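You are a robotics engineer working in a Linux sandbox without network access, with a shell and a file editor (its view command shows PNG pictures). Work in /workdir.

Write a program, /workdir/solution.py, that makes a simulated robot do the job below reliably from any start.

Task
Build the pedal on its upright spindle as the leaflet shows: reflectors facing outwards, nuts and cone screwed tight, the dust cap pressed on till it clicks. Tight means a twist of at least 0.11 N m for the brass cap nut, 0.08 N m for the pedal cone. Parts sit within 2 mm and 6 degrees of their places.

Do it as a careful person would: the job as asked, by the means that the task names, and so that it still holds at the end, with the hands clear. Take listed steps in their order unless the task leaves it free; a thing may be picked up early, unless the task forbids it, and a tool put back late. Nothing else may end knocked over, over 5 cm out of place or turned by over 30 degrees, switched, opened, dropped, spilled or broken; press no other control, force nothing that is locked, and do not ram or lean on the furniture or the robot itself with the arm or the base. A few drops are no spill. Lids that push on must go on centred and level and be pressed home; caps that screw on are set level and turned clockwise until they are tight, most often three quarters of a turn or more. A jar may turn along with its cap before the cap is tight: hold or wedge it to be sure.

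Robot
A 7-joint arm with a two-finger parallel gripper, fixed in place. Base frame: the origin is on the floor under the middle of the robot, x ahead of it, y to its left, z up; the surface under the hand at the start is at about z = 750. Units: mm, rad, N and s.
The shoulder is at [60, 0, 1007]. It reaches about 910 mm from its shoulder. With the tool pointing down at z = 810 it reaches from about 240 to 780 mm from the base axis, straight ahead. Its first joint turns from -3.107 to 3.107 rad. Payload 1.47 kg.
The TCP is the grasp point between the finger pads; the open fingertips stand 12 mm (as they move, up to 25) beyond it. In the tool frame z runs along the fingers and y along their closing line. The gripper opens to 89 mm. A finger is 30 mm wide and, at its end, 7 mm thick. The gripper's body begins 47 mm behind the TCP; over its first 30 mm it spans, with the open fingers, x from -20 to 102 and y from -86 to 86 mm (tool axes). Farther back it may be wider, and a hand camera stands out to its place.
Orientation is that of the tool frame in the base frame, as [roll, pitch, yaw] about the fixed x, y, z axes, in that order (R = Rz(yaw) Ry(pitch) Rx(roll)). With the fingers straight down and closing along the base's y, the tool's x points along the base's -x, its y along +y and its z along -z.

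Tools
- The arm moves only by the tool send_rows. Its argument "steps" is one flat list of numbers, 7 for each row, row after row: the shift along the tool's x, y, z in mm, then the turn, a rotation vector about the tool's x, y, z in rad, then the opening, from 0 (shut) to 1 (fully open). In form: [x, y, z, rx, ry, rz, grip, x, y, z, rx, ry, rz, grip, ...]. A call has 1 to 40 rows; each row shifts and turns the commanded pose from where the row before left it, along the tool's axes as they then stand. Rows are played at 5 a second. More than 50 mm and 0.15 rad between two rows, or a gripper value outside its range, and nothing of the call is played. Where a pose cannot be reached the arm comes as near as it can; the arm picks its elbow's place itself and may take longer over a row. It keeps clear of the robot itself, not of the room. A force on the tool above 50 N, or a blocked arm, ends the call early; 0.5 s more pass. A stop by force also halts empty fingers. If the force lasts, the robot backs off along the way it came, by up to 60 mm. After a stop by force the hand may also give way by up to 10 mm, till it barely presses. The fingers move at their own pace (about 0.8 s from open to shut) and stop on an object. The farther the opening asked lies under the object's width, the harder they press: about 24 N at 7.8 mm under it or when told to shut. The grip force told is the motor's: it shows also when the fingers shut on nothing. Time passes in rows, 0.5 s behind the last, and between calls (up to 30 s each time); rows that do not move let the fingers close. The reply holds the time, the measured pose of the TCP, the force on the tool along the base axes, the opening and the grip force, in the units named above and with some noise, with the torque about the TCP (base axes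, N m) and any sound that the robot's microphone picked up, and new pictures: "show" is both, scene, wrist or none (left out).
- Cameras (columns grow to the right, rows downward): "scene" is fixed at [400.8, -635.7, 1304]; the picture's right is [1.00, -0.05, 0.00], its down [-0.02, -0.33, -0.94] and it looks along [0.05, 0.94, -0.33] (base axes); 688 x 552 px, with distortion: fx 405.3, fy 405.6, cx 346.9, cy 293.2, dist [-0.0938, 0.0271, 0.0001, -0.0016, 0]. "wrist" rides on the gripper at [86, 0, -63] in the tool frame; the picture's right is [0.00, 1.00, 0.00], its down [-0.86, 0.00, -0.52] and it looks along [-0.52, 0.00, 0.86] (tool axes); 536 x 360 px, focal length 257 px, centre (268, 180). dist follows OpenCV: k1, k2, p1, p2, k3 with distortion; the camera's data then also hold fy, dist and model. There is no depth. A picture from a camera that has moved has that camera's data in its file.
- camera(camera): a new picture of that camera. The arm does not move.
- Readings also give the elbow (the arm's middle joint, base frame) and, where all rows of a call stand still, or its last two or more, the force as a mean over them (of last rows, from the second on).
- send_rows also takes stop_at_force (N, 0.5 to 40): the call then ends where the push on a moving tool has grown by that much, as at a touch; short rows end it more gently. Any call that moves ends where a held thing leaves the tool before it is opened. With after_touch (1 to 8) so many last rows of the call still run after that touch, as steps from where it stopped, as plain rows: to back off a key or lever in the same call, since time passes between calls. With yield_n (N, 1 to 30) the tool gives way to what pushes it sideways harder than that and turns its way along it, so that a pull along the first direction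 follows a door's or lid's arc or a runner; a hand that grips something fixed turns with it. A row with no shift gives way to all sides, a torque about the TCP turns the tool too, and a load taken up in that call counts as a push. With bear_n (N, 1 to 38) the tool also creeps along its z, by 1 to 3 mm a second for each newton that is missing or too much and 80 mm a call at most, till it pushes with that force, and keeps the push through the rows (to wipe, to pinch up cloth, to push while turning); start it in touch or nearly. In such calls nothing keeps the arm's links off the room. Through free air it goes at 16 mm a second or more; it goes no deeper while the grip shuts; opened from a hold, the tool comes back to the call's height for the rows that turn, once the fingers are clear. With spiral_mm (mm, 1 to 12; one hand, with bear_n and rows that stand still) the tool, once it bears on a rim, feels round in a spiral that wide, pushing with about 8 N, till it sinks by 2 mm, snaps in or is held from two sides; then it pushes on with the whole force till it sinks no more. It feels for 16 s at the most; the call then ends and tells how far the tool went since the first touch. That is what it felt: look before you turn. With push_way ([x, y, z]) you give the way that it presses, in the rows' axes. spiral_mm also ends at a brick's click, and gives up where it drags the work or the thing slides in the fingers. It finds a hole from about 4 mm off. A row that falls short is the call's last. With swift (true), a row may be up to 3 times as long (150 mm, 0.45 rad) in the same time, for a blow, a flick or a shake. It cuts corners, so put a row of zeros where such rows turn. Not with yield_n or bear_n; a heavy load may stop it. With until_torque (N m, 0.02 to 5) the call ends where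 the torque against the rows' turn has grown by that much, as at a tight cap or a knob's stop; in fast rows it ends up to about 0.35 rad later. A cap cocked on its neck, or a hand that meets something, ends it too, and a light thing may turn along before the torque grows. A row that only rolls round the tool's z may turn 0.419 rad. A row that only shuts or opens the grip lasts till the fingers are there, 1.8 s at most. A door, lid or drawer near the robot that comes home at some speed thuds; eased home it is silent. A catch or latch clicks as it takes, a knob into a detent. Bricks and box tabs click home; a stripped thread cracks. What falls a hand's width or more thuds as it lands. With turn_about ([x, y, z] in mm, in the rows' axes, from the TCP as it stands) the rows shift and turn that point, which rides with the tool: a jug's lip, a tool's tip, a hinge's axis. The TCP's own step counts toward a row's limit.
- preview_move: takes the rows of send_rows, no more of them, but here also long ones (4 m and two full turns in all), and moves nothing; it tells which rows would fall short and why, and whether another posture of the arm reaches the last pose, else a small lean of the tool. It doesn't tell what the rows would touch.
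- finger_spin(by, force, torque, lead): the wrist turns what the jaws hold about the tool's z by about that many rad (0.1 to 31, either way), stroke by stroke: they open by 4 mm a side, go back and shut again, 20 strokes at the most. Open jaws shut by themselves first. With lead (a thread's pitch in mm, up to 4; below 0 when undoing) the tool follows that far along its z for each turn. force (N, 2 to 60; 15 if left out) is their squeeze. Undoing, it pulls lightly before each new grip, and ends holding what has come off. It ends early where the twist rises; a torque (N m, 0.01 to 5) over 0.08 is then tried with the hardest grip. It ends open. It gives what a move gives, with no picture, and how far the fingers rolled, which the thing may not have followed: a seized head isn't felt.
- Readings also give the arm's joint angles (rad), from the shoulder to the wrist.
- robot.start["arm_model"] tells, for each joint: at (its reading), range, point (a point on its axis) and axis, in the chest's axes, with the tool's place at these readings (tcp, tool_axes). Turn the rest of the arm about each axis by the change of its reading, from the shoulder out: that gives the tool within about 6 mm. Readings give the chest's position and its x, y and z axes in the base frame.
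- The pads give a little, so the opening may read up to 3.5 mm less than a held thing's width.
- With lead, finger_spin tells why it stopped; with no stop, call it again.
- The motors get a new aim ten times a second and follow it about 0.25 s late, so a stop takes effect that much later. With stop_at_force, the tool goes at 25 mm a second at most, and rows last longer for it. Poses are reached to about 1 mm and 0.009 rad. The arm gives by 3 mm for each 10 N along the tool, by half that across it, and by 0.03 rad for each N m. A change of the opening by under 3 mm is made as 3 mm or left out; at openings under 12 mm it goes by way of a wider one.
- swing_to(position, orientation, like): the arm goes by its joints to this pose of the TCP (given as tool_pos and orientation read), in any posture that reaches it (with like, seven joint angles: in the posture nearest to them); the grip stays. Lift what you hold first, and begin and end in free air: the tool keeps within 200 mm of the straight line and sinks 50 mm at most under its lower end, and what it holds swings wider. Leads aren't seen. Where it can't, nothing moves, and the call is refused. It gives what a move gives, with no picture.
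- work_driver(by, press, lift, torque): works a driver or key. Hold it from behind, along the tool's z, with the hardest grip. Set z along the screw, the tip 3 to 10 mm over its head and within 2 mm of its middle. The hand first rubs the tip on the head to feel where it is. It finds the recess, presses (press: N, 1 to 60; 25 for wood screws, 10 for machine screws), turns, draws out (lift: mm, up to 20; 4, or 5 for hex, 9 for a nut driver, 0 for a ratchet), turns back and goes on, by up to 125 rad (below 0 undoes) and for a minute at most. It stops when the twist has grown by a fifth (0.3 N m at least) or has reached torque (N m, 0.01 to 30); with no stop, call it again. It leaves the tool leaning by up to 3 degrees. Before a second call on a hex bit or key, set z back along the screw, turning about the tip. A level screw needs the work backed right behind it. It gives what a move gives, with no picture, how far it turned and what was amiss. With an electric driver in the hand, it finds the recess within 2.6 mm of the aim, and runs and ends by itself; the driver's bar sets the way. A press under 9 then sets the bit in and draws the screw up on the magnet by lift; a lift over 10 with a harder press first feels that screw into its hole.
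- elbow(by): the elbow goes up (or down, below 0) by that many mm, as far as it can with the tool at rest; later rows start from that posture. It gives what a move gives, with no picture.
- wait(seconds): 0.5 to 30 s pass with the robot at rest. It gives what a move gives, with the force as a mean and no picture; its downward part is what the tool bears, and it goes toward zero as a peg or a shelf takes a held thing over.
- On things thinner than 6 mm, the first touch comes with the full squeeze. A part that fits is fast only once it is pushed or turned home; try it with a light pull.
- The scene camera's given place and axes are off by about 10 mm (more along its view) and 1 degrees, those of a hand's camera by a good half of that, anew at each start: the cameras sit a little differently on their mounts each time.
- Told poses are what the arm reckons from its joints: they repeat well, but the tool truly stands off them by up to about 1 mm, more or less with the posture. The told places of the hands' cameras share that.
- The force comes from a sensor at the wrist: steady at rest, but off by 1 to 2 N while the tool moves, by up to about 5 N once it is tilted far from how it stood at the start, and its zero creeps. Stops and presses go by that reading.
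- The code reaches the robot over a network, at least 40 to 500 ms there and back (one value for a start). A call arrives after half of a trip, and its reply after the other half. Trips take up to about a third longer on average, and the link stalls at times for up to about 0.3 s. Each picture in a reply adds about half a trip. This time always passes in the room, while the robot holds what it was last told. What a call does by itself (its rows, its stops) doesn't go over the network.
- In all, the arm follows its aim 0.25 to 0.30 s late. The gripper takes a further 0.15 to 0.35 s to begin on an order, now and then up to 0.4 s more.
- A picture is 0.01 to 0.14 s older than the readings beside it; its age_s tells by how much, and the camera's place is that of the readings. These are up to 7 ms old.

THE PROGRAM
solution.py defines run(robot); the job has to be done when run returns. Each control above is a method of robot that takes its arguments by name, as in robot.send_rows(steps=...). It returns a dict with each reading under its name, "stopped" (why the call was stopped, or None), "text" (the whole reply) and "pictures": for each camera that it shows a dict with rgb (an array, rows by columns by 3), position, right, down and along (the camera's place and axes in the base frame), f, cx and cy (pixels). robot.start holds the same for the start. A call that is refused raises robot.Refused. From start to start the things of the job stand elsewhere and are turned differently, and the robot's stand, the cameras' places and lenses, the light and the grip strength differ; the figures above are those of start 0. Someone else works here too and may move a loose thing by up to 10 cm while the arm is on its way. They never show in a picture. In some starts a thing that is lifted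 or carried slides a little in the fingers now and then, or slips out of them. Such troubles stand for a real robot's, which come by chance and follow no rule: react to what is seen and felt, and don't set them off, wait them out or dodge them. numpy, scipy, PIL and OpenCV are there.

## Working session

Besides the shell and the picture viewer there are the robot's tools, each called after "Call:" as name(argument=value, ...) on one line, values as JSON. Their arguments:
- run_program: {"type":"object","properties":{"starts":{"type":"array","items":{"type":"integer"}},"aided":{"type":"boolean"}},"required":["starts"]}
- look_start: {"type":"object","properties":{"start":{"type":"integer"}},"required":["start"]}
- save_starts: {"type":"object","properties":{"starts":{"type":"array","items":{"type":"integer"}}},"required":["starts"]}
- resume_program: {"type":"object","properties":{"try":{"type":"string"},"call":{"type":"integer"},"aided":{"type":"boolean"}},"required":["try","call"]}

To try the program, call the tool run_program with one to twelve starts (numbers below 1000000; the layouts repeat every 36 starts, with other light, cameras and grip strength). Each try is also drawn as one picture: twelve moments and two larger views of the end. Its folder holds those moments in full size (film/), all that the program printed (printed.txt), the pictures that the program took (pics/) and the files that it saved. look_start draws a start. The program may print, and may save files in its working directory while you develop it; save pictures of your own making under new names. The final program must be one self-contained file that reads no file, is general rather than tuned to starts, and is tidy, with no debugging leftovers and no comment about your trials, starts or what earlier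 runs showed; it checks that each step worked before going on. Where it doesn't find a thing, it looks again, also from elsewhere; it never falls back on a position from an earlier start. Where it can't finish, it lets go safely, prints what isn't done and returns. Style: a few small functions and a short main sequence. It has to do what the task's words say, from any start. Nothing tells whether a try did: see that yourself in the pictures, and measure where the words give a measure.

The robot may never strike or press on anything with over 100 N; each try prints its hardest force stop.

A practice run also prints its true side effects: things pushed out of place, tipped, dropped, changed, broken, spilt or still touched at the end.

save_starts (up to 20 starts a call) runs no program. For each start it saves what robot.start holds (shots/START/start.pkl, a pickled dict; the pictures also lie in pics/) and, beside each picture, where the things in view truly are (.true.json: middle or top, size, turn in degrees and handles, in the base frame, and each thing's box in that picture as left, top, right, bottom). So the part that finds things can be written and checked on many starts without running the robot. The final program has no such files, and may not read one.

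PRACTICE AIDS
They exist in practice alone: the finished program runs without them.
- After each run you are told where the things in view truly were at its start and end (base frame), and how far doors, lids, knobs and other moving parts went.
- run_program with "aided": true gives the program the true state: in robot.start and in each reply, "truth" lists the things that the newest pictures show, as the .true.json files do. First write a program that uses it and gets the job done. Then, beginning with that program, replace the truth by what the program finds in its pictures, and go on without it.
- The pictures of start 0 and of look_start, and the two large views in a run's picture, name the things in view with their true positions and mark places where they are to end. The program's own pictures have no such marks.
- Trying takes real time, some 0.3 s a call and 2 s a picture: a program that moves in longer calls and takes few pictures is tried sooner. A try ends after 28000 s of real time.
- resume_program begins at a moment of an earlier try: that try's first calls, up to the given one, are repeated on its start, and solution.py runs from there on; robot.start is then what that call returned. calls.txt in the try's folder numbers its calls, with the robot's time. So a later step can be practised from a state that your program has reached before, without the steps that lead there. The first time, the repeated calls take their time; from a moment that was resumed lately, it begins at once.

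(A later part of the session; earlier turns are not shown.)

View /workdir/runs/004_start6/pics/000_scene.png

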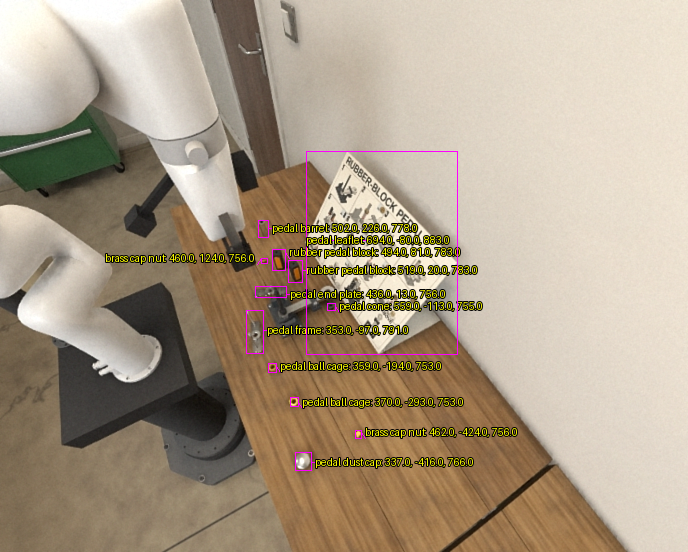

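```bash
cd /workdir; grep -ho '{"name": "pedal leaflet"[^}]*}' shots/*/pics/*.true.json | sort -u; mkdir -p dev; cat > dev/base.py <<'E'
import numpy as np, pickle, json
from scipy.spatial.transform import Rotation as Rot
def rot(r): return Rot.from_euler('xyz', r['orientation']).as_matrix()
def down(yaw, pitch=0.0):
    # tool x points along yaw
    return Rot.from_euler('z', yaw).as_matrix() @ np.diag([1.,-1,-1]) @ Rot.from_euler('y', pitch).as_matrix()
CAM=np.array([86.,0,-63]); CA=np.array([[0,1,0],[-0.8558,0,-0.5174],[-0.5174,0,0.8558]]).T
class Arm:
    def __init__(s, robot):
        s.robot=robot; s.r=robot.start; s.p=np.array(s.r['tool_pos'],float); s.R=rot(s.r); s.g=1.0
    def rows(s,p,R,g=None,step=45,ang=0.14):
        g=s.g if g is None else g
        p=np.array(p,float)
        rv=Rot.from_matrix(s.R.T@R).as_rotvec()
        n=max(1,int(np.ceil(max(np.linalg.norm(p-s.p)/step,np.linalg.norm(rv)/ang))))
        out=[];Rc=s.R
        for i in range(n):
            out+= list(Rc.T@(p-s.p)/n)+list(rv/n)+[g]
            Rc=Rc@Rot.from_rotvec(rv/n).as_matrix()
        return [float(x) for x in out]
    def move(s,p,R=None,g=None,step=45,**k):
        R=s.R if R is None else R
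        rows=s.rows(p,R,g,step)
        if g is not None: s.g=g
        s.r=s.robot.send_rows(steps=rows,**k)
        s.p=np.array(p,float); s.R=R
        return s.r
    def sync(s):
        s.p=np.array(s.r['tool_pos'],float); s.R=rot(s.r)
    def swing(s,p,R,**k):
        s.r=s.robot.swing_to(position=[float(x) for x in p],orientation=[float(x) for x in Rot.from_matrix(R).as_euler('xyz')],**k)
        s.p=np.array(p,float); s.R=R
        return s.r
def campose(target, along, rightv, dist):
    along=np.array(along,float); along/=np.linalg.norm(along)
    r=np.array(rightv,float); r-=along*(r@along); r/=np.linalg.norm(r)
    C=np.array([r,np.cross(along,r),along]).T
    R=C@np.linalg.inv(CA); R=Rot.from_matrix(R).as_matrix()
    return np.array(target)-along*dist-R@CAM, R
E
cat dev/base.py > solution.py; cat >> solution.py <<'E'
def run(robot):
    a=Arm(robot)
    print(robot.start.get('truth'))
    print([x for x in dir(robot) if not x.startswith('_')])
    r=a.move([400,-80,1100],down(np.pi),show='both'); print(r['text']); print(r.keys())
    r=a.move([450,-80,1100],down(np.pi,0.3),show='wrist'); print(r['text'])
    r=a.move([520,-80,1050],down(np.pi,-0.3),show='wrist'); print(r['text'])
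E
```

```text
{"name": "pedal leaflet", "centre": [433.0, -537.0, 883.0], "size": [420.0, 193.0, 265.0], "yaw": -135.0, "tilt": 0, "foot_top_z": [750.0, 1015.0], "box": [0, 0, 257, 360]}
{"name": "pedal leaflet", "centre": [433.0, -537.0, 883.0], "size": [420.0, 193.0, 265.0], "yaw": -135.0, "tilt": 0, "foot_top_z": [750.0, 1015.0], "box": [344, 307, 641, 594]}
{"name": "pedal leaflet", "centre": [472.0, 563.0, 883.0], "size": [420.0, 193.0, 265.0], "yaw": -44.0, "tilt": 0, "foot_top_z": [750.0, 1015.0], "box": [235, 77, 536, 360]}
{"name": "pedal leaflet", "centre": [472.0, 563.0, 883.0], "size": [420.0, 193.0, 265.0], "yaw": -44.0, "tilt": 0, "foot_top_z": [750.0, 1015.0], "box": [382, 302, 495, 409]}
{"name": "pedal leaflet", "centre": [525.0, 517.0, 883.0], "size": [420.0, 193.0, 265.0], "yaw": -48.0, "tilt": 0, "foot_top_z": [750.0, 1015.0], "box": [160, 172, 291, 283]}
{"name": "pedal leaflet", "centre": [525.0, 517.0, 883.0], "size": [420.0, 193.0, 265.0], "yaw": -48.0, "tilt": 0, "foot_top_z": [750.0, 1015.0], "box": [313, 26, 536, 325]}
{"name": "pedal leaflet", "centre": [554.0, 550.0, 883.0], "size": [420.0, 193.0, 265.0], "yaw": -45.0, "tilt": 0, "foot_top_z": [750.0, 1015.0], "box": [239, 131, 536, 360]}
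{"name": "pedal leaflet", "centre": [554.0, 550.0, 883.0], "size": [420.0, 193.0, 265.0], "yaw": -45.0, "tilt": 0, "foot_top_z": [750.0, 1015.0], "box": [366, 195, 544, 343]}
{"name": "pedal leaflet", "centre": [631.0, 557.0, 883.0], "size": [420.0, 193.0, 265.0], "yaw": -44.0, "tilt": 0, "foot_top_z": [750.0, 1015.0], "box": [247, 129, 536, 360]}
{"name": "pedal leaflet", "centre": [631.0, 557.0, 883.0], "size": [420.0, 193.0, 265.0], "yaw": -44.0, "tilt": 0, "foot_top_z": [750.0, 1015.0], "box": [463, 344, 607, 484]}
{"name": "pedal leaflet", "centre": [642.0, 467.0, 883.0], "size": [420.0, 193.0, 265.0], "yaw": -47.0, "tilt": 0, "foot_top_z": [750.0, 1015.0], "box": [255, 128, 536, 360]}
{"name": "pedal leaflet", "centre": [642.0, 467.0, 883.0], "size": [420.0, 193.0, 265.0], "yaw": -47.0, "tilt": 0, "foot_top_z": [750.0, 1015.0], "box": [414, 157, 567, 300]}
{"name": "pedal leaflet", "centre": [663.0, 440.0, 883.0], "size": [420.0, 193.0, 265.0], "yaw": -47.0, "tilt": 0, "foot_top_z": [750.0, 1015.0], "box": [207, 245, 311, 318]}
{"name": "pedal leaflet", "centre": [663.0, 440.0, 883.0], "size": [420.0, 193.0, 265.0], "yaw": -47.0, "tilt": 0, "foot_top_z": [750.0, 1015.0], "box": [247, 129, 536, 360]}
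{"name": "pedal leaflet", "centre": [689.0, 363.0, 883.0], "size": [420.0, 193.0, 265.0], "yaw": -45.0, "tilt": 0, "foot_top_z": [750.0, 1015.0], "box": [-28, 243, 157, 517]}
{"name": "pedal leaflet", "centre": [689.0, 363.0, 883.0], "size": [420.0, 193.0, 265.0], "yaw": -45.0, "tilt": 0, "foot_top_z": [750.0, 1015.0], "box": [245, 132, 536, 360]}
{"name": "pedal leaflet", "centre": [693.0, -151.0, 883.0], "size": [420.0, 193.0, 265.0], "yaw": -91.0, "tilt": 0, "foot_top_z": [750.0, 1015.0], "box": [174, 200, 455, 360]}
{"name": "pedal leaflet", "centre": [693.0, -151.0, 883.0], "size": [420.0, 193.0, 265.0], "yaw": -91.0, "tilt": 0, "foot_top_z": [750.0, 1015.0], "box": [345, 206, 477, 333]}
{"name": "pedal leaflet", "centre": [694.0, -80.0, 883.0], "size": [420.0, 193.0, 265.0], "yaw": -90.0, "tilt": 0, "foot_top_z": [750.0, 1015.0], "box": [173, 188, 431, 360]}
{"name": "pedal leaflet", "centre": [694.0, -80.0, 883.0], "size": [420.0, 193.0, 265.0], "yaw": -90.0, "tilt": 0, "foot_top_z": [750.0, 1015.0], "box": [306, 151, 457, 354]}
```

Call:
run_program(starts=[6], aided=true)

```text
start 6: the program ran to its end; ended at 6 s after 3 calls; force stops 0; side effects: none; picture: runs/005_start6/film.png
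truly, at the start (base frame, mm): pedal ball cage middle [359.0, -194.0, 753.0], turned 31.0 degrees; pedal frame middle [353.0, -97.0, 791.0], turned -105.0 degrees; pedal barrel middle [502.0, 226.0, 778.0], turned 173.0 degrees; rubber pedal block middle [494.0, 81.0, 783.0], turned -115.0 degrees; rubber pedal block middle [519.0, 20.0, 783.0], turned -88.0 degrees; pedal end plate middle [436.0, 13.0, 756.0], turned 156.0 degrees; pedal ball cage middle [370.0, -293.0, 753.0], turned 7.0 degrees; brass cap nut middle [462.0, -424.0, 756.0], turned -76.0 degrees; brass cap nut middle [460.0, 124.0, 756.0], turned 80.0 degrees; pedal cone middle [559.0, -113.0, 755.0], turned -148.0 degrees; pedal dust cap middle [337.0, -416.0, 766.0], turned -27.0 degrees; pedal leaflet middle [694.0, -80.0, 883.0], turned -90.0 degrees
truly, at the end (base frame, mm): pedal ball cage middle [359.0, -194.0, 753.0], turned 31.0 degrees; pedal frame middle [353.0, -97.0, 791.0], turned -105.0 degrees; pedal barrel middle [502.0, 226.0, 778.0], turned 173.0 degrees; rubber pedal block middle [494.0, 81.0, 783.0], turned -115.0 degrees; rubber pedal block middle [519.0, 20.0, 783.0], turned -88.0 degrees; pedal end plate middle [436.0, 13.0, 756.0], turned 156.0 degrees; pedal ball cage middle [370.0, -293.0, 753.0], turned 7.0 degrees; brass cap nut middle [462.0, -424.0, 756.0], turned -76.0 degrees; brass cap nut middle [460.0, 124.0, 756.0], turned 80.0 degrees; pedal cone middle [559.0, -113.0, 755.0], turned -148.0 degrees; pedal dust cap middle [337.0, -416.0, 766.0], turned -27.0 degrees; pedal leaflet middle [694.0, -80.0, 883.0], turned -90.0 degrees
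, 25.0, 12.0], 'yaw': 156.0, 'tilt': 0, 'foot_top_z': [750.0, 763.0]}, {'name': 'pedal ball cage', 'centre': [370.0, -293.0, 753.0], 'size': [19.0, 19.0, 7.0], 'yaw': 7.0, 'tilt': 0, 'foot_top_z': [750.0, 757.0]}, {'name': 'brass cap nut', 'centre': [462.0, -424.0, 756.0], 'size': [15.0, 15.0, 13.0], 'yaw': -76.0, 'tilt': 0, 'foot_top_z': [750.0, 763.0]}, {'name': 'brass cap nut', 'centre': [460.0, 124.0, 756.0], 'size': [15.0, 15.0, 13.0], 'yaw': 80.0, 'tilt': 0, 'foot_top_z': [750.0, 763.0]}, {'name': 'pedal cone', 'centre': [559.0, -113.0, 755.0], 'size': [19.0, 18.0, 11.0], 'yaw': -148.0, 'tilt': 0, 'foot_top_z': [750.0, 761.0]}, {'name': 'pedal dust cap', 'centre': [337.0, -416.0, 766.0], 'size': [31.0, 31.0, 32.0], 'yaw': -27.0, 'tilt': 0, 'foot_top_z': [750.0, 781.0]}, {'name': 'pedal leaflet', 'centre': [694.0, -80.0, 883.0], 'size': [420.0, 193.0, 265.0], 'yaw': -90.0, 'tilt': 0, 'foot_top_z': [750.0, 1015.0]}]
['Refused', 'start']
clock: 1.2
tool_pos: [399.3, -79.7, 1099.4]
orientation: [-3.14, 0.0, 3.14]
contact_force: [-0.3, 0.3, -0.1]
ft_torque: [-0.04, -0.05, 0.01]
opening: 88.8
gripper_force: 0.2
joint angles: [-0.578, -0.45, 0.265, 2.077, 0.113, 1.503, 2.796]
elbow: [-1.1, 56.1, 1293.0]
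joints allow a turn about the tool's z of: [0.349, -6.283]
chest position: [-0.0, 0.2, 1006.8]
chest axes: [[1.0, 0.0, 0.0], [0.0, 1.0, -0.0001], [0.0, 0.0001, 1.0]]
dict_keys(['stopped', 'text', 'clock', 'tool_pos', 'orientation', 'contact_force', 'ft_torque', 'opening', 'gripper_force', 'joint angles', 'elbow', "joints allow a turn about the tool's z of", 'chest position', 'chest axes', 'truth', 'pictures'])
clock: 3.2
tool_pos: [449.8, -79.6, 1100.5]
orientation: [-3.14, -0.3, 3.141]
contact_force: [-0.3, -0.1, -0.2]
ft_torque: [0.04, -0.06, -0.01]
opening: 88.8
gripper_force: 0.0
joint angles: [-0.564, -0.007, 0.394, 1.634, -0.051, 1.81, 2.967]
elbow: [110.2, -8.0, 1300.0]
joints allow a turn about the tool's z of: [0.0, -5.934]
chest position: [0.1, 0.1, 1006.8]
chest axes: [[1.0, 0.0, -0.0001], [0.0, 1.0, 0.0], [0.0001, 0.0, 1.0]]
clock: 5.4
tool_pos: [519.4, -80.1, 1050.3]
orientation: [-3.141, 0.293, -3.14]
contact_force: [-0.4, -0.1, 0.1]
ft_torque: [-0.02, -0.05, 0.0]
opening: 88.8
gripper_force: 0.2
joint angles: [-0.555, -0.278, 0.321, 2.162, 0.188, 0.965, 2.82]
elbow: [41.2, 30.8, 1301.9]
joints allow a turn about the tool's z of: [0.349, -6.109]
chest position: [-0.0, 0.1, 1006.8]
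chest axes: [[1.0, 0.0, 0.0], [0.0, 1.0, 0.0], [0.0, 0.0, 1.0]]
```

```bash
cd /workdir; cat dev/base.py > solution.py; cat >> solution.py <<'E'
def run(robot):
    a=Arm(robot)
    a.move([450,-80,1100],down(np.pi))
    n=np.array([0.89,0,-0.45]); up=np.array([0.45,0,0.89]); foot=np.array([597,-80,750.])
    for h in (235,160,85):
        for y in ((150,50,-50,-150) if h!=160 else (-150,-50,50,150)):
            al=n if h>100 else np.array([0.75,0,-0.66])
            p,R=campose(foot+up*h+[0,y,0],al,[0,1,0],165)
            r=a.move(p,R,show='wrist'); print(p.round(),r['tool_pos'],r['stopped'])
E
```

```text
(no output)
```

Call:
run_program(starts=[6])

```text
start 6: the program ran to its end; ended at 28 s after 13 calls; force stops 0; side effects: none; picture: runs/006_start6/film.png
truly, at the start (base frame, mm): pedal ball cage middle [359.0, -194.0, 753.0], turned 31.0 degrees; pedal frame middle [353.0, -97.0, 791.0], turned -105.0 degrees; pedal barrel middle [502.0, 226.0, 778.0], turned 173.0 degrees; rubber pedal block middle [494.0, 81.0, 783.0], turned -115.0 degrees; rubber pedal block middle [519.0, 20.0, 783.0], turned -88.0 degrees; pedal end plate middle [436.0, 13.0, 756.0], turned 156.0 degrees; pedal ball cage middle [370.0, -293.0, 753.0], turned 7.0 degrees; brass cap nut middle [462.0, -424.0, 756.0], turned -76.0 degrees; brass cap nut middle [460.0, 124.0, 756.0], turned 80.0 degrees; pedal cone middle [559.0, -113.0, 755.0], turned -148.0 degrees; pedal dust cap middle [337.0, -416.0, 766.0], turned -27.0 degrees; pedal leaflet middle [694.0, -80.0, 883.0], turned -90.0 degrees
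truly, at the end (base frame, mm): pedal ball cage middle [359.0, -194.0, 753.0], turned 31.0 degrees; pedal frame middle [353.0, -97.0, 791.0], turned -105.0 degrees; pedal barrel middle [502.0, 226.0, 778.0], turned 173.0 degrees; rubber pedal block middle [519.0, 20.0, 783.0], turned -88.0 degrees; pedal end plate middle [436.0, 13.0, 756.0], turned 156.0 degrees; pedal ball cage middle [370.0, -293.0, 753.0], turned 7.0 degrees; brass cap nut middle [462.0, -424.0, 756.0], turned -76.0 degrees; pedal cone middle [559.0, -113.0, 755.0], turned -148.0 degrees; pedal dust cap middle [337.0, -416.0, 766.0], turned -27.0 degrees; pedal leaflet middle [694.0, -80.0, 883.0], turned -90.0 degrees
[ 662.   70. 1026.] [661.0, 69.5, 1025.7] None
[ 662.  -30. 1026.] [661.8, -29.0, 1025.0] None
[ 662. -130. 1026.] [662.5, -128.3, 1025.5] None
[ 662. -230. 1026.] [661.5, -229.5, 1025.2] None
[ 628. -230.  959.] [629.1, -229.0, 958.9] None
[ 628. -130.  959.] [628.2, -130.3, 959.0] None
[628. -30. 959.] [627.9, -29.8, 958.7] None
[628.  70. 959.] [627.3, 69.5, 958.9] None
[612.  70. 900.] [611.8, 69.1, 899.4] None
[612. -30. 900.] [612.3, -29.7, 900.3] None
[ 612. -130.  900.] [612.0, -128.4, 900.4] None
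[ 612. -230.  900.] [612.7, -228.7, 899.7] None
```

```bash
cd /workdir; ls runs/006_start6 runs/006_start6/pics; python3 -c "
from PIL import Image
import glob
fs=sorted(glob.glob('runs/006_start6/pics/*wrist.png'))
fs=[f for f in fs if '000_' not in f]
order=[0,1,2,3,7,6,5,4,8,9,10,11]
for row in range(3):
    m=Image.new('RGB',(2*900,2*640))
    for j in range(4):
        im=Image.open(fs[order[row*4+j]]).rotate(180).crop((88,80,448,336)).resize((900,640),Image.LANCZOS)
        m.paste(im,((j%2)*900,(j//2)*640))
    m.save(f'pics/leaf{row}.png')
"
```

```text
runs/006_start6:
calls.txt
film
film.png
pics
printed.txt
solution.py

runs/006_start6/pics:
000_scene.json
000_scene.png
000_wrist.json
000_wrist.png
002_wrist.json
002_wrist.png
003_wrist.json
003_wrist.png
005_wrist.json
005_wrist.png
006_wrist.json
006_wrist.png
007_wrist.json
007_wrist.png
009_wrist.json
009_wrist.png
010_wrist.json
010_wrist.png
011_wrist.json
011_wrist.png
013_wrist.json
013_wrist.png
014_wrist.json
014_wrist.png
015_wrist.json
015_wrist.png
017_wrist.json
017_wrist.png
```

View /workdir/pics/leaf0.png

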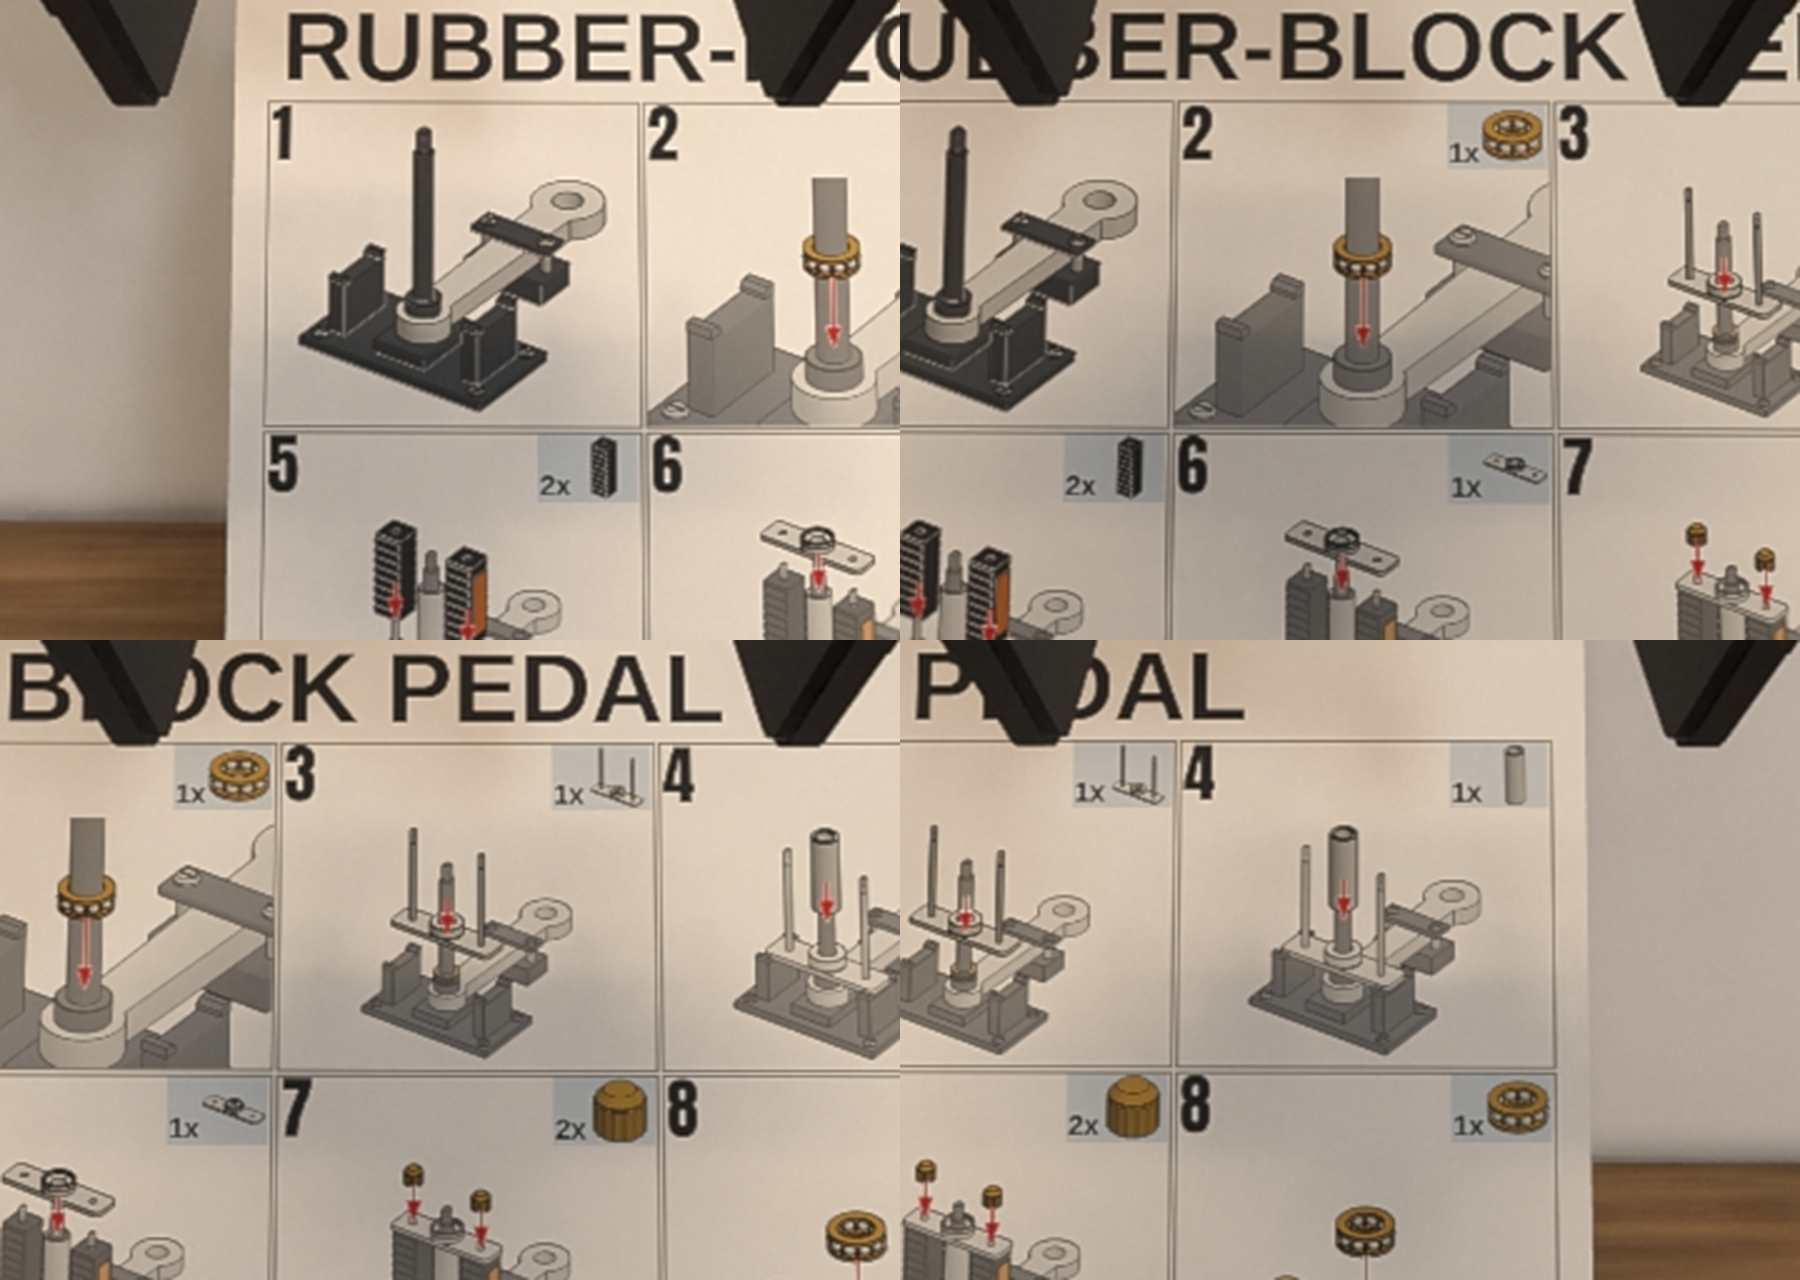

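View /workdir/pics/leaf1.png

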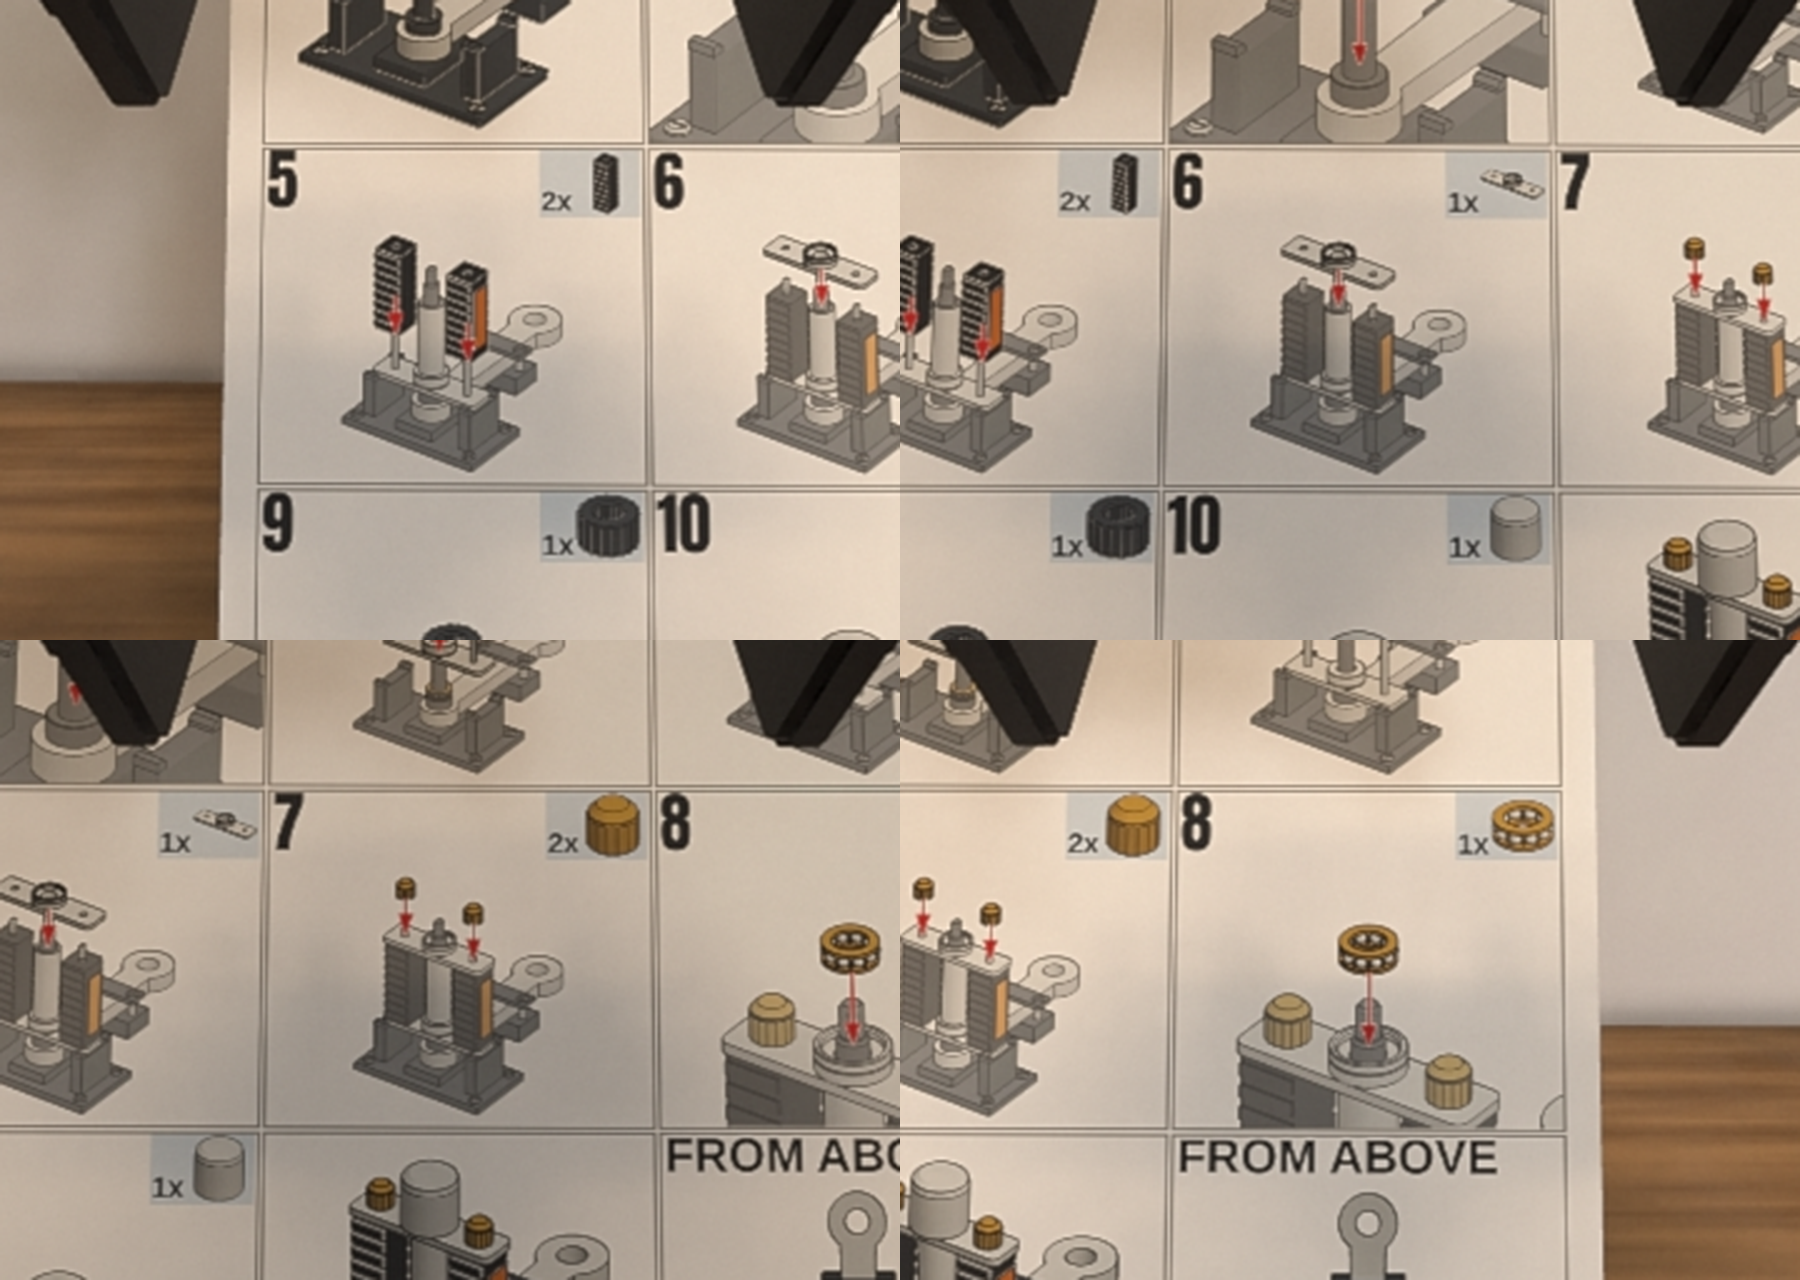

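View /workdir/pics/leaf2.png

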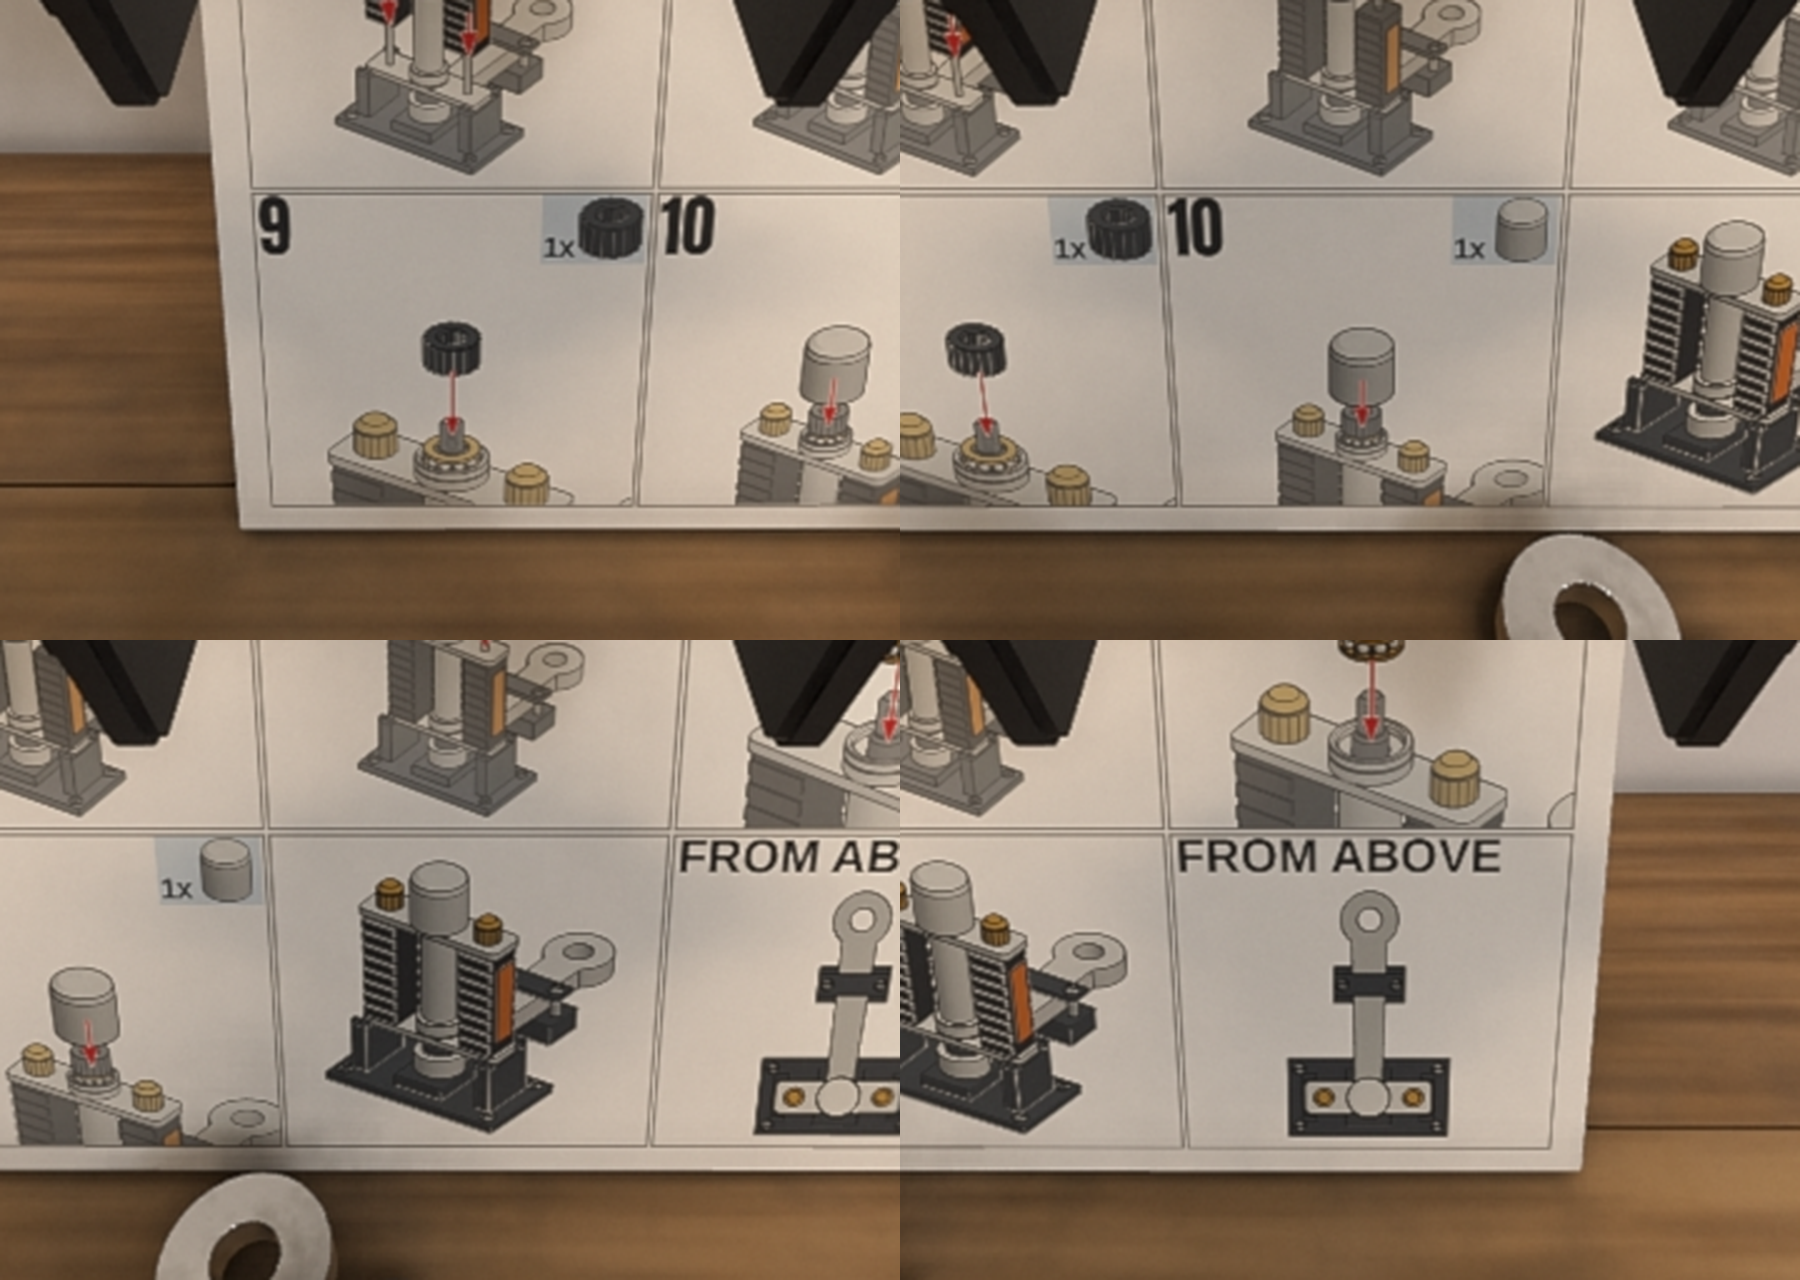

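```bash
cd /workdir; cat dev/base.py > solution.py; cat >> solution.py <<'E'
LOG=[]
def shot(a,tag):
    r=a.robot.send_rows(steps=[0,0,0,0,0,0,a.g]*2,show='wrist')
    LOG.append((tag,r)); print(tag,r['tool_pos'],r['orientation'],r['joint angles'],r['stopped'])
    pickle.dump(LOG,open('log.pkl','wb'))
def look(a,t,yaw,el,dist,tag):
    al=np.array([-np.cos(yaw)*np.cos(el),-np.sin(yaw)*np.cos(el),-np.sin(el)])
    p,R=campose(t,al,[np.sin(yaw),-np.cos(yaw),0],dist)
    a.move(p,R); shot(a,tag)
def run(robot):
    a=Arm(robot)
    a.swing([450,-80,1050],down(np.pi/2))
    S=np.array([448,-80,800.])
    for yaw in (2.4,1.57,0.8,0,-0.8,-1.57,-2.4):
        for z in (1000,915):
            a.move([448,-80,z],down(yaw)); shot(a,'fix')
    a.move([448,-80,1000],down(-1.57))
    a.move([448,-80,1000],down(0))
    a.move([448,-80,1000],down(1.57))
    for name,x,y,z in (('block',494,81,850),('nut',460,124,840),('barrel',502,226,840),('plate',436,13,840),('frame',353,-97,865),('cage',370,-293,780),('nut',462,-424,785),('cap',337,-416,810)):
        az=np.arctan2(y,x)
        a.move([a.p[0],a.p[1],950])
        a.move([x,y,950],down(az+1.57))
        a.move([x,y,z]); shot(a,name)
        a.move([x,y,z+30],down(az)); a.move([x,y,z]); shot(a,name)
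E
```

```text
(no output)
```

Call:
run_program(starts=[6], aided=true)

```text
start 6: the program ran to its end; ended at 176 s after 88 calls; force stops 0; side effects: none; picture: runs/007_start6/film.png
truly, at the start (base frame, mm): pedal ball cage middle [359.0, -194.0, 753.0], turned 31.0 degrees; pedal frame middle [353.0, -97.0, 791.0], turned -105.0 degrees; pedal barrel middle [502.0, 226.0, 778.0], turned 173.0 degrees; rubber pedal block middle [494.0, 81.0, 783.0], turned -115.0 degrees; rubber pedal block middle [519.0, 20.0, 783.0], turned -88.0 degrees; pedal end plate middle [436.0, 13.0, 756.0], turned 156.0 degrees; pedal ball cage middle [370.0, -293.0, 753.0], turned 7.0 degrees; brass cap nut middle [462.0, -424.0, 756.0], turned -76.0 degrees; brass cap nut middle [460.0, 124.0, 756.0], turned 80.0 degrees; pedal cone middle [559.0, -113.0, 755.0], turned -148.0 degrees; pedal dust cap middle [337.0, -416.0, 766.0], turned -27.0 degrees; pedal leaflet middle [694.0, -80.0, 883.0], turned -90.0 degrees
truly, at the end (base frame, mm): pedal ball cage middle [359.0, -194.0, 753.0], turned 31.0 degrees; pedal frame middle [353.0, -97.0, 791.0], turned -105.0 degrees; pedal barrel middle [502.0, 226.0, 778.0], turned 173.0 degrees; rubber pedal block middle [494.0, 81.0, 783.0], turned -115.0 degrees; rubber pedal block middle [519.0, 20.0, 783.0], turned -88.0 degrees; pedal end plate middle [436.0, 13.0, 756.0], turned 156.0 degrees; pedal ball cage middle [370.0, -293.0, 753.0], turned 7.0 degrees; brass cap nut middle [462.0, -424.0, 756.0], turned -76.0 degrees; brass cap nut middle [460.0, 124.0, 756.0], turned 80.0 degrees; pedal cone middle [559.0, -113.0, 755.0], turned -148.0 degrees; pedal dust cap middle [337.0, -416.0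, 766.0], turned -27.0 degrees
99, -1.096, 2.157, -0.771, 1.522, 0.459] None
fix [448.2, -80.1, 915.5] [3.141, -0.002, 0.002] [1.316, -0.941, -1.269, 2.316, -0.915, 1.346, 0.51] None
fix [448.1, -80.3, 1000.7] [-3.138, -0.002, -0.801] [1.189, -0.759, -1.079, 2.176, -0.661, 1.421, 1.168] None
fix [448.3, -79.7, 916.2] [3.141, 0.0, -0.802] [1.23, -0.747, -1.26, 2.334, -0.764, 1.206, 1.204] None
fix [448.1, -80.1, 1001.1] [3.14, 0.004, -1.569] [1.058, -0.613, -1.031, 2.187, -0.529, 1.337, 1.822] None
fix [447.6, -80.1, 916.0] [-3.141, 0.0, -1.569] [1.108, -0.559, -1.203, 2.358, -0.595, 1.087, 1.838] None
fix [447.8, -79.8, 1001.6] [-3.141, 0.002, -2.398] [0.874, -0.482, -0.918, 2.203, -0.394, 1.269, 2.536] None
fix [447.9, -80.4, 916.8] [-3.141, 0.002, -2.398] [0.937, -0.398, -1.077, 2.374, -0.415, 1.005, 2.524] None
block [493.8, 81.1, 851.7] [3.142, 0.002, 1.733] [1.95, -1.239, -1.452, 2.204, -1.234, 1.47, -0.719] None
block [493.5, 80.7, 851.5] [3.14, 0.0, 0.165] [1.925, -1.019, -1.525, 2.222, -1.094, 1.281, 0.782] None
nut [459.6, 124.3, 841.6] [3.14, -0.004, 1.833] [2.011, -1.323, -1.426, 2.29, -1.29, 1.511, -0.661] None
nut [459.7, 124.3, 841.5] [3.139, 0.0, 0.265] [1.986, -1.119, -1.484, 2.302, -1.173, 1.337, 0.853] None
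barrel [502.0, 225.7, 841.5] [-3.14, 0.002, 1.991] [2.409, -1.34, -1.491, 1.997, -1.328, 1.55, -0.721] None
barrel [501.9, 226.4, 841.6] [3.138, -0.002, 0.424] [2.4, -1.199, -1.564, 2.007, -1.232, 1.424, 0.819] None
plate [435.6, 13.7, 842.0] [-3.14, 0.001, 1.601] [1.691, -1.597, -1.318, 2.423, -1.395, 1.759, -0.616] None
plate [435.2, 13.7, 842.2] [3.14, 0.0, 0.03] [1.655, -1.463, -1.351, 2.429, -1.333, 1.634, 0.932] None
frame [352.3, -96.2, 867.0] [3.14, 0.0, 1.3] [1.194, -1.681, -1.18, 2.613, -1.283, 1.861, -0.614] None
frame [352.6, -96.6, 866.6] [3.138, 0.0, -0.267] [1.105, -1.463, -1.203, 2.627, -1.199, 1.655, 0.892] None
cage [369.1, -292.3, 781.9] [-3.141, -0.002, 0.895] [1.004, -1.691, -1.468, 2.286, -1.593, 1.724, -0.756] None
cage [369.0, -292.5, 782.1] [3.138, -0.002, -0.672] [1.002, -1.676, -1.473, 2.288, -1.588, 1.714, 0.813] None
nut [460.7, -424.3, 786.3] [-3.14, 0.0, 0.822] [1.393, -1.689, -1.401, 1.644, -1.679, 1.749, -0.946] None
nut [460.4, -424.4, 786.4] [3.141, -0.002, -0.743] [1.396, -1.726, -1.368, 1.649, -1.716, 1.782, 0.616] None
cap [335.9, -415.3, 811.9] [3.14, 0.002, 0.677] [0.998, -1.712, -1.358, 2.002, -1.614, 1.82, -0.84] None
cap [335.6, -415.2, 811.6] [3.14, -0.002, -0.897] [0.998, -1.721, -1.353, 2.005, -1.621, 1.831, 0.735] None
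```

```bash
cd /workdir; ls runs/007_start6; cat runs/007_start6/calls.txt | head -8; cat > dev/mont.py <<'E'
import pickle,numpy as np,cv2
from PIL import Image
def mont(ims,cols,out,scale=1,labels=None):
    ims=[cv2.resize(np.ascontiguousarray(i),None,fx=scale,fy=scale,interpolation=cv2.INTER_CUBIC) if scale!=1 else np.ascontiguousarray(i).copy() for i in ims]
    H=max(i.shape[0] for i in ims);W=max(i.shape[1] for i in ims)
    rows=(len(ims)+cols-1)//cols
    m=np.zeros((rows*H,cols*W,3),np.uint8)
    for j,i in enumerate(ims):
        if i.ndim==2: i=np.dstack([i]*3)
        i=np.clip(i,0,255).astype(np.uint8).copy()
        if labels: cv2.putText(i,str(labels[j]),(3,14),0,0.45,(0,255,255),1)
        m[(j//cols)*H:(j//cols)*H+i.shape[0],(j%cols)*W:(j%cols)*W+i.shape[1]]=i
    Image.fromarray(m).save(out)
E
python3 -c "
import sys; sys.path.insert(0,'dev')
from mont import *
L=pickle.load(open('runs/007_start6/log.pkl','rb'))
mont([r['pictures']['wrist']['rgb'] for t,r in L[1:14:2]][:6],2,'pics/a.png',1.7)
mont([r['pictures']['wrist']['rgb'][110:360,118:418] for t,r in L[14:]],4,'pics/b.png',1.6)
"
```

```text
calls.txt
film
film.png
log.pkl
pics
printed.txt
solution.py
1 5.0 s swing_to
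2 7.2 s send_rows
3 8.6 s send_rows
4 10.2 s send_rows
5 11.5 s send_rows
6 13.9 s send_rows
7 15.3 s send_rows
8 16.9 s send_rows
```

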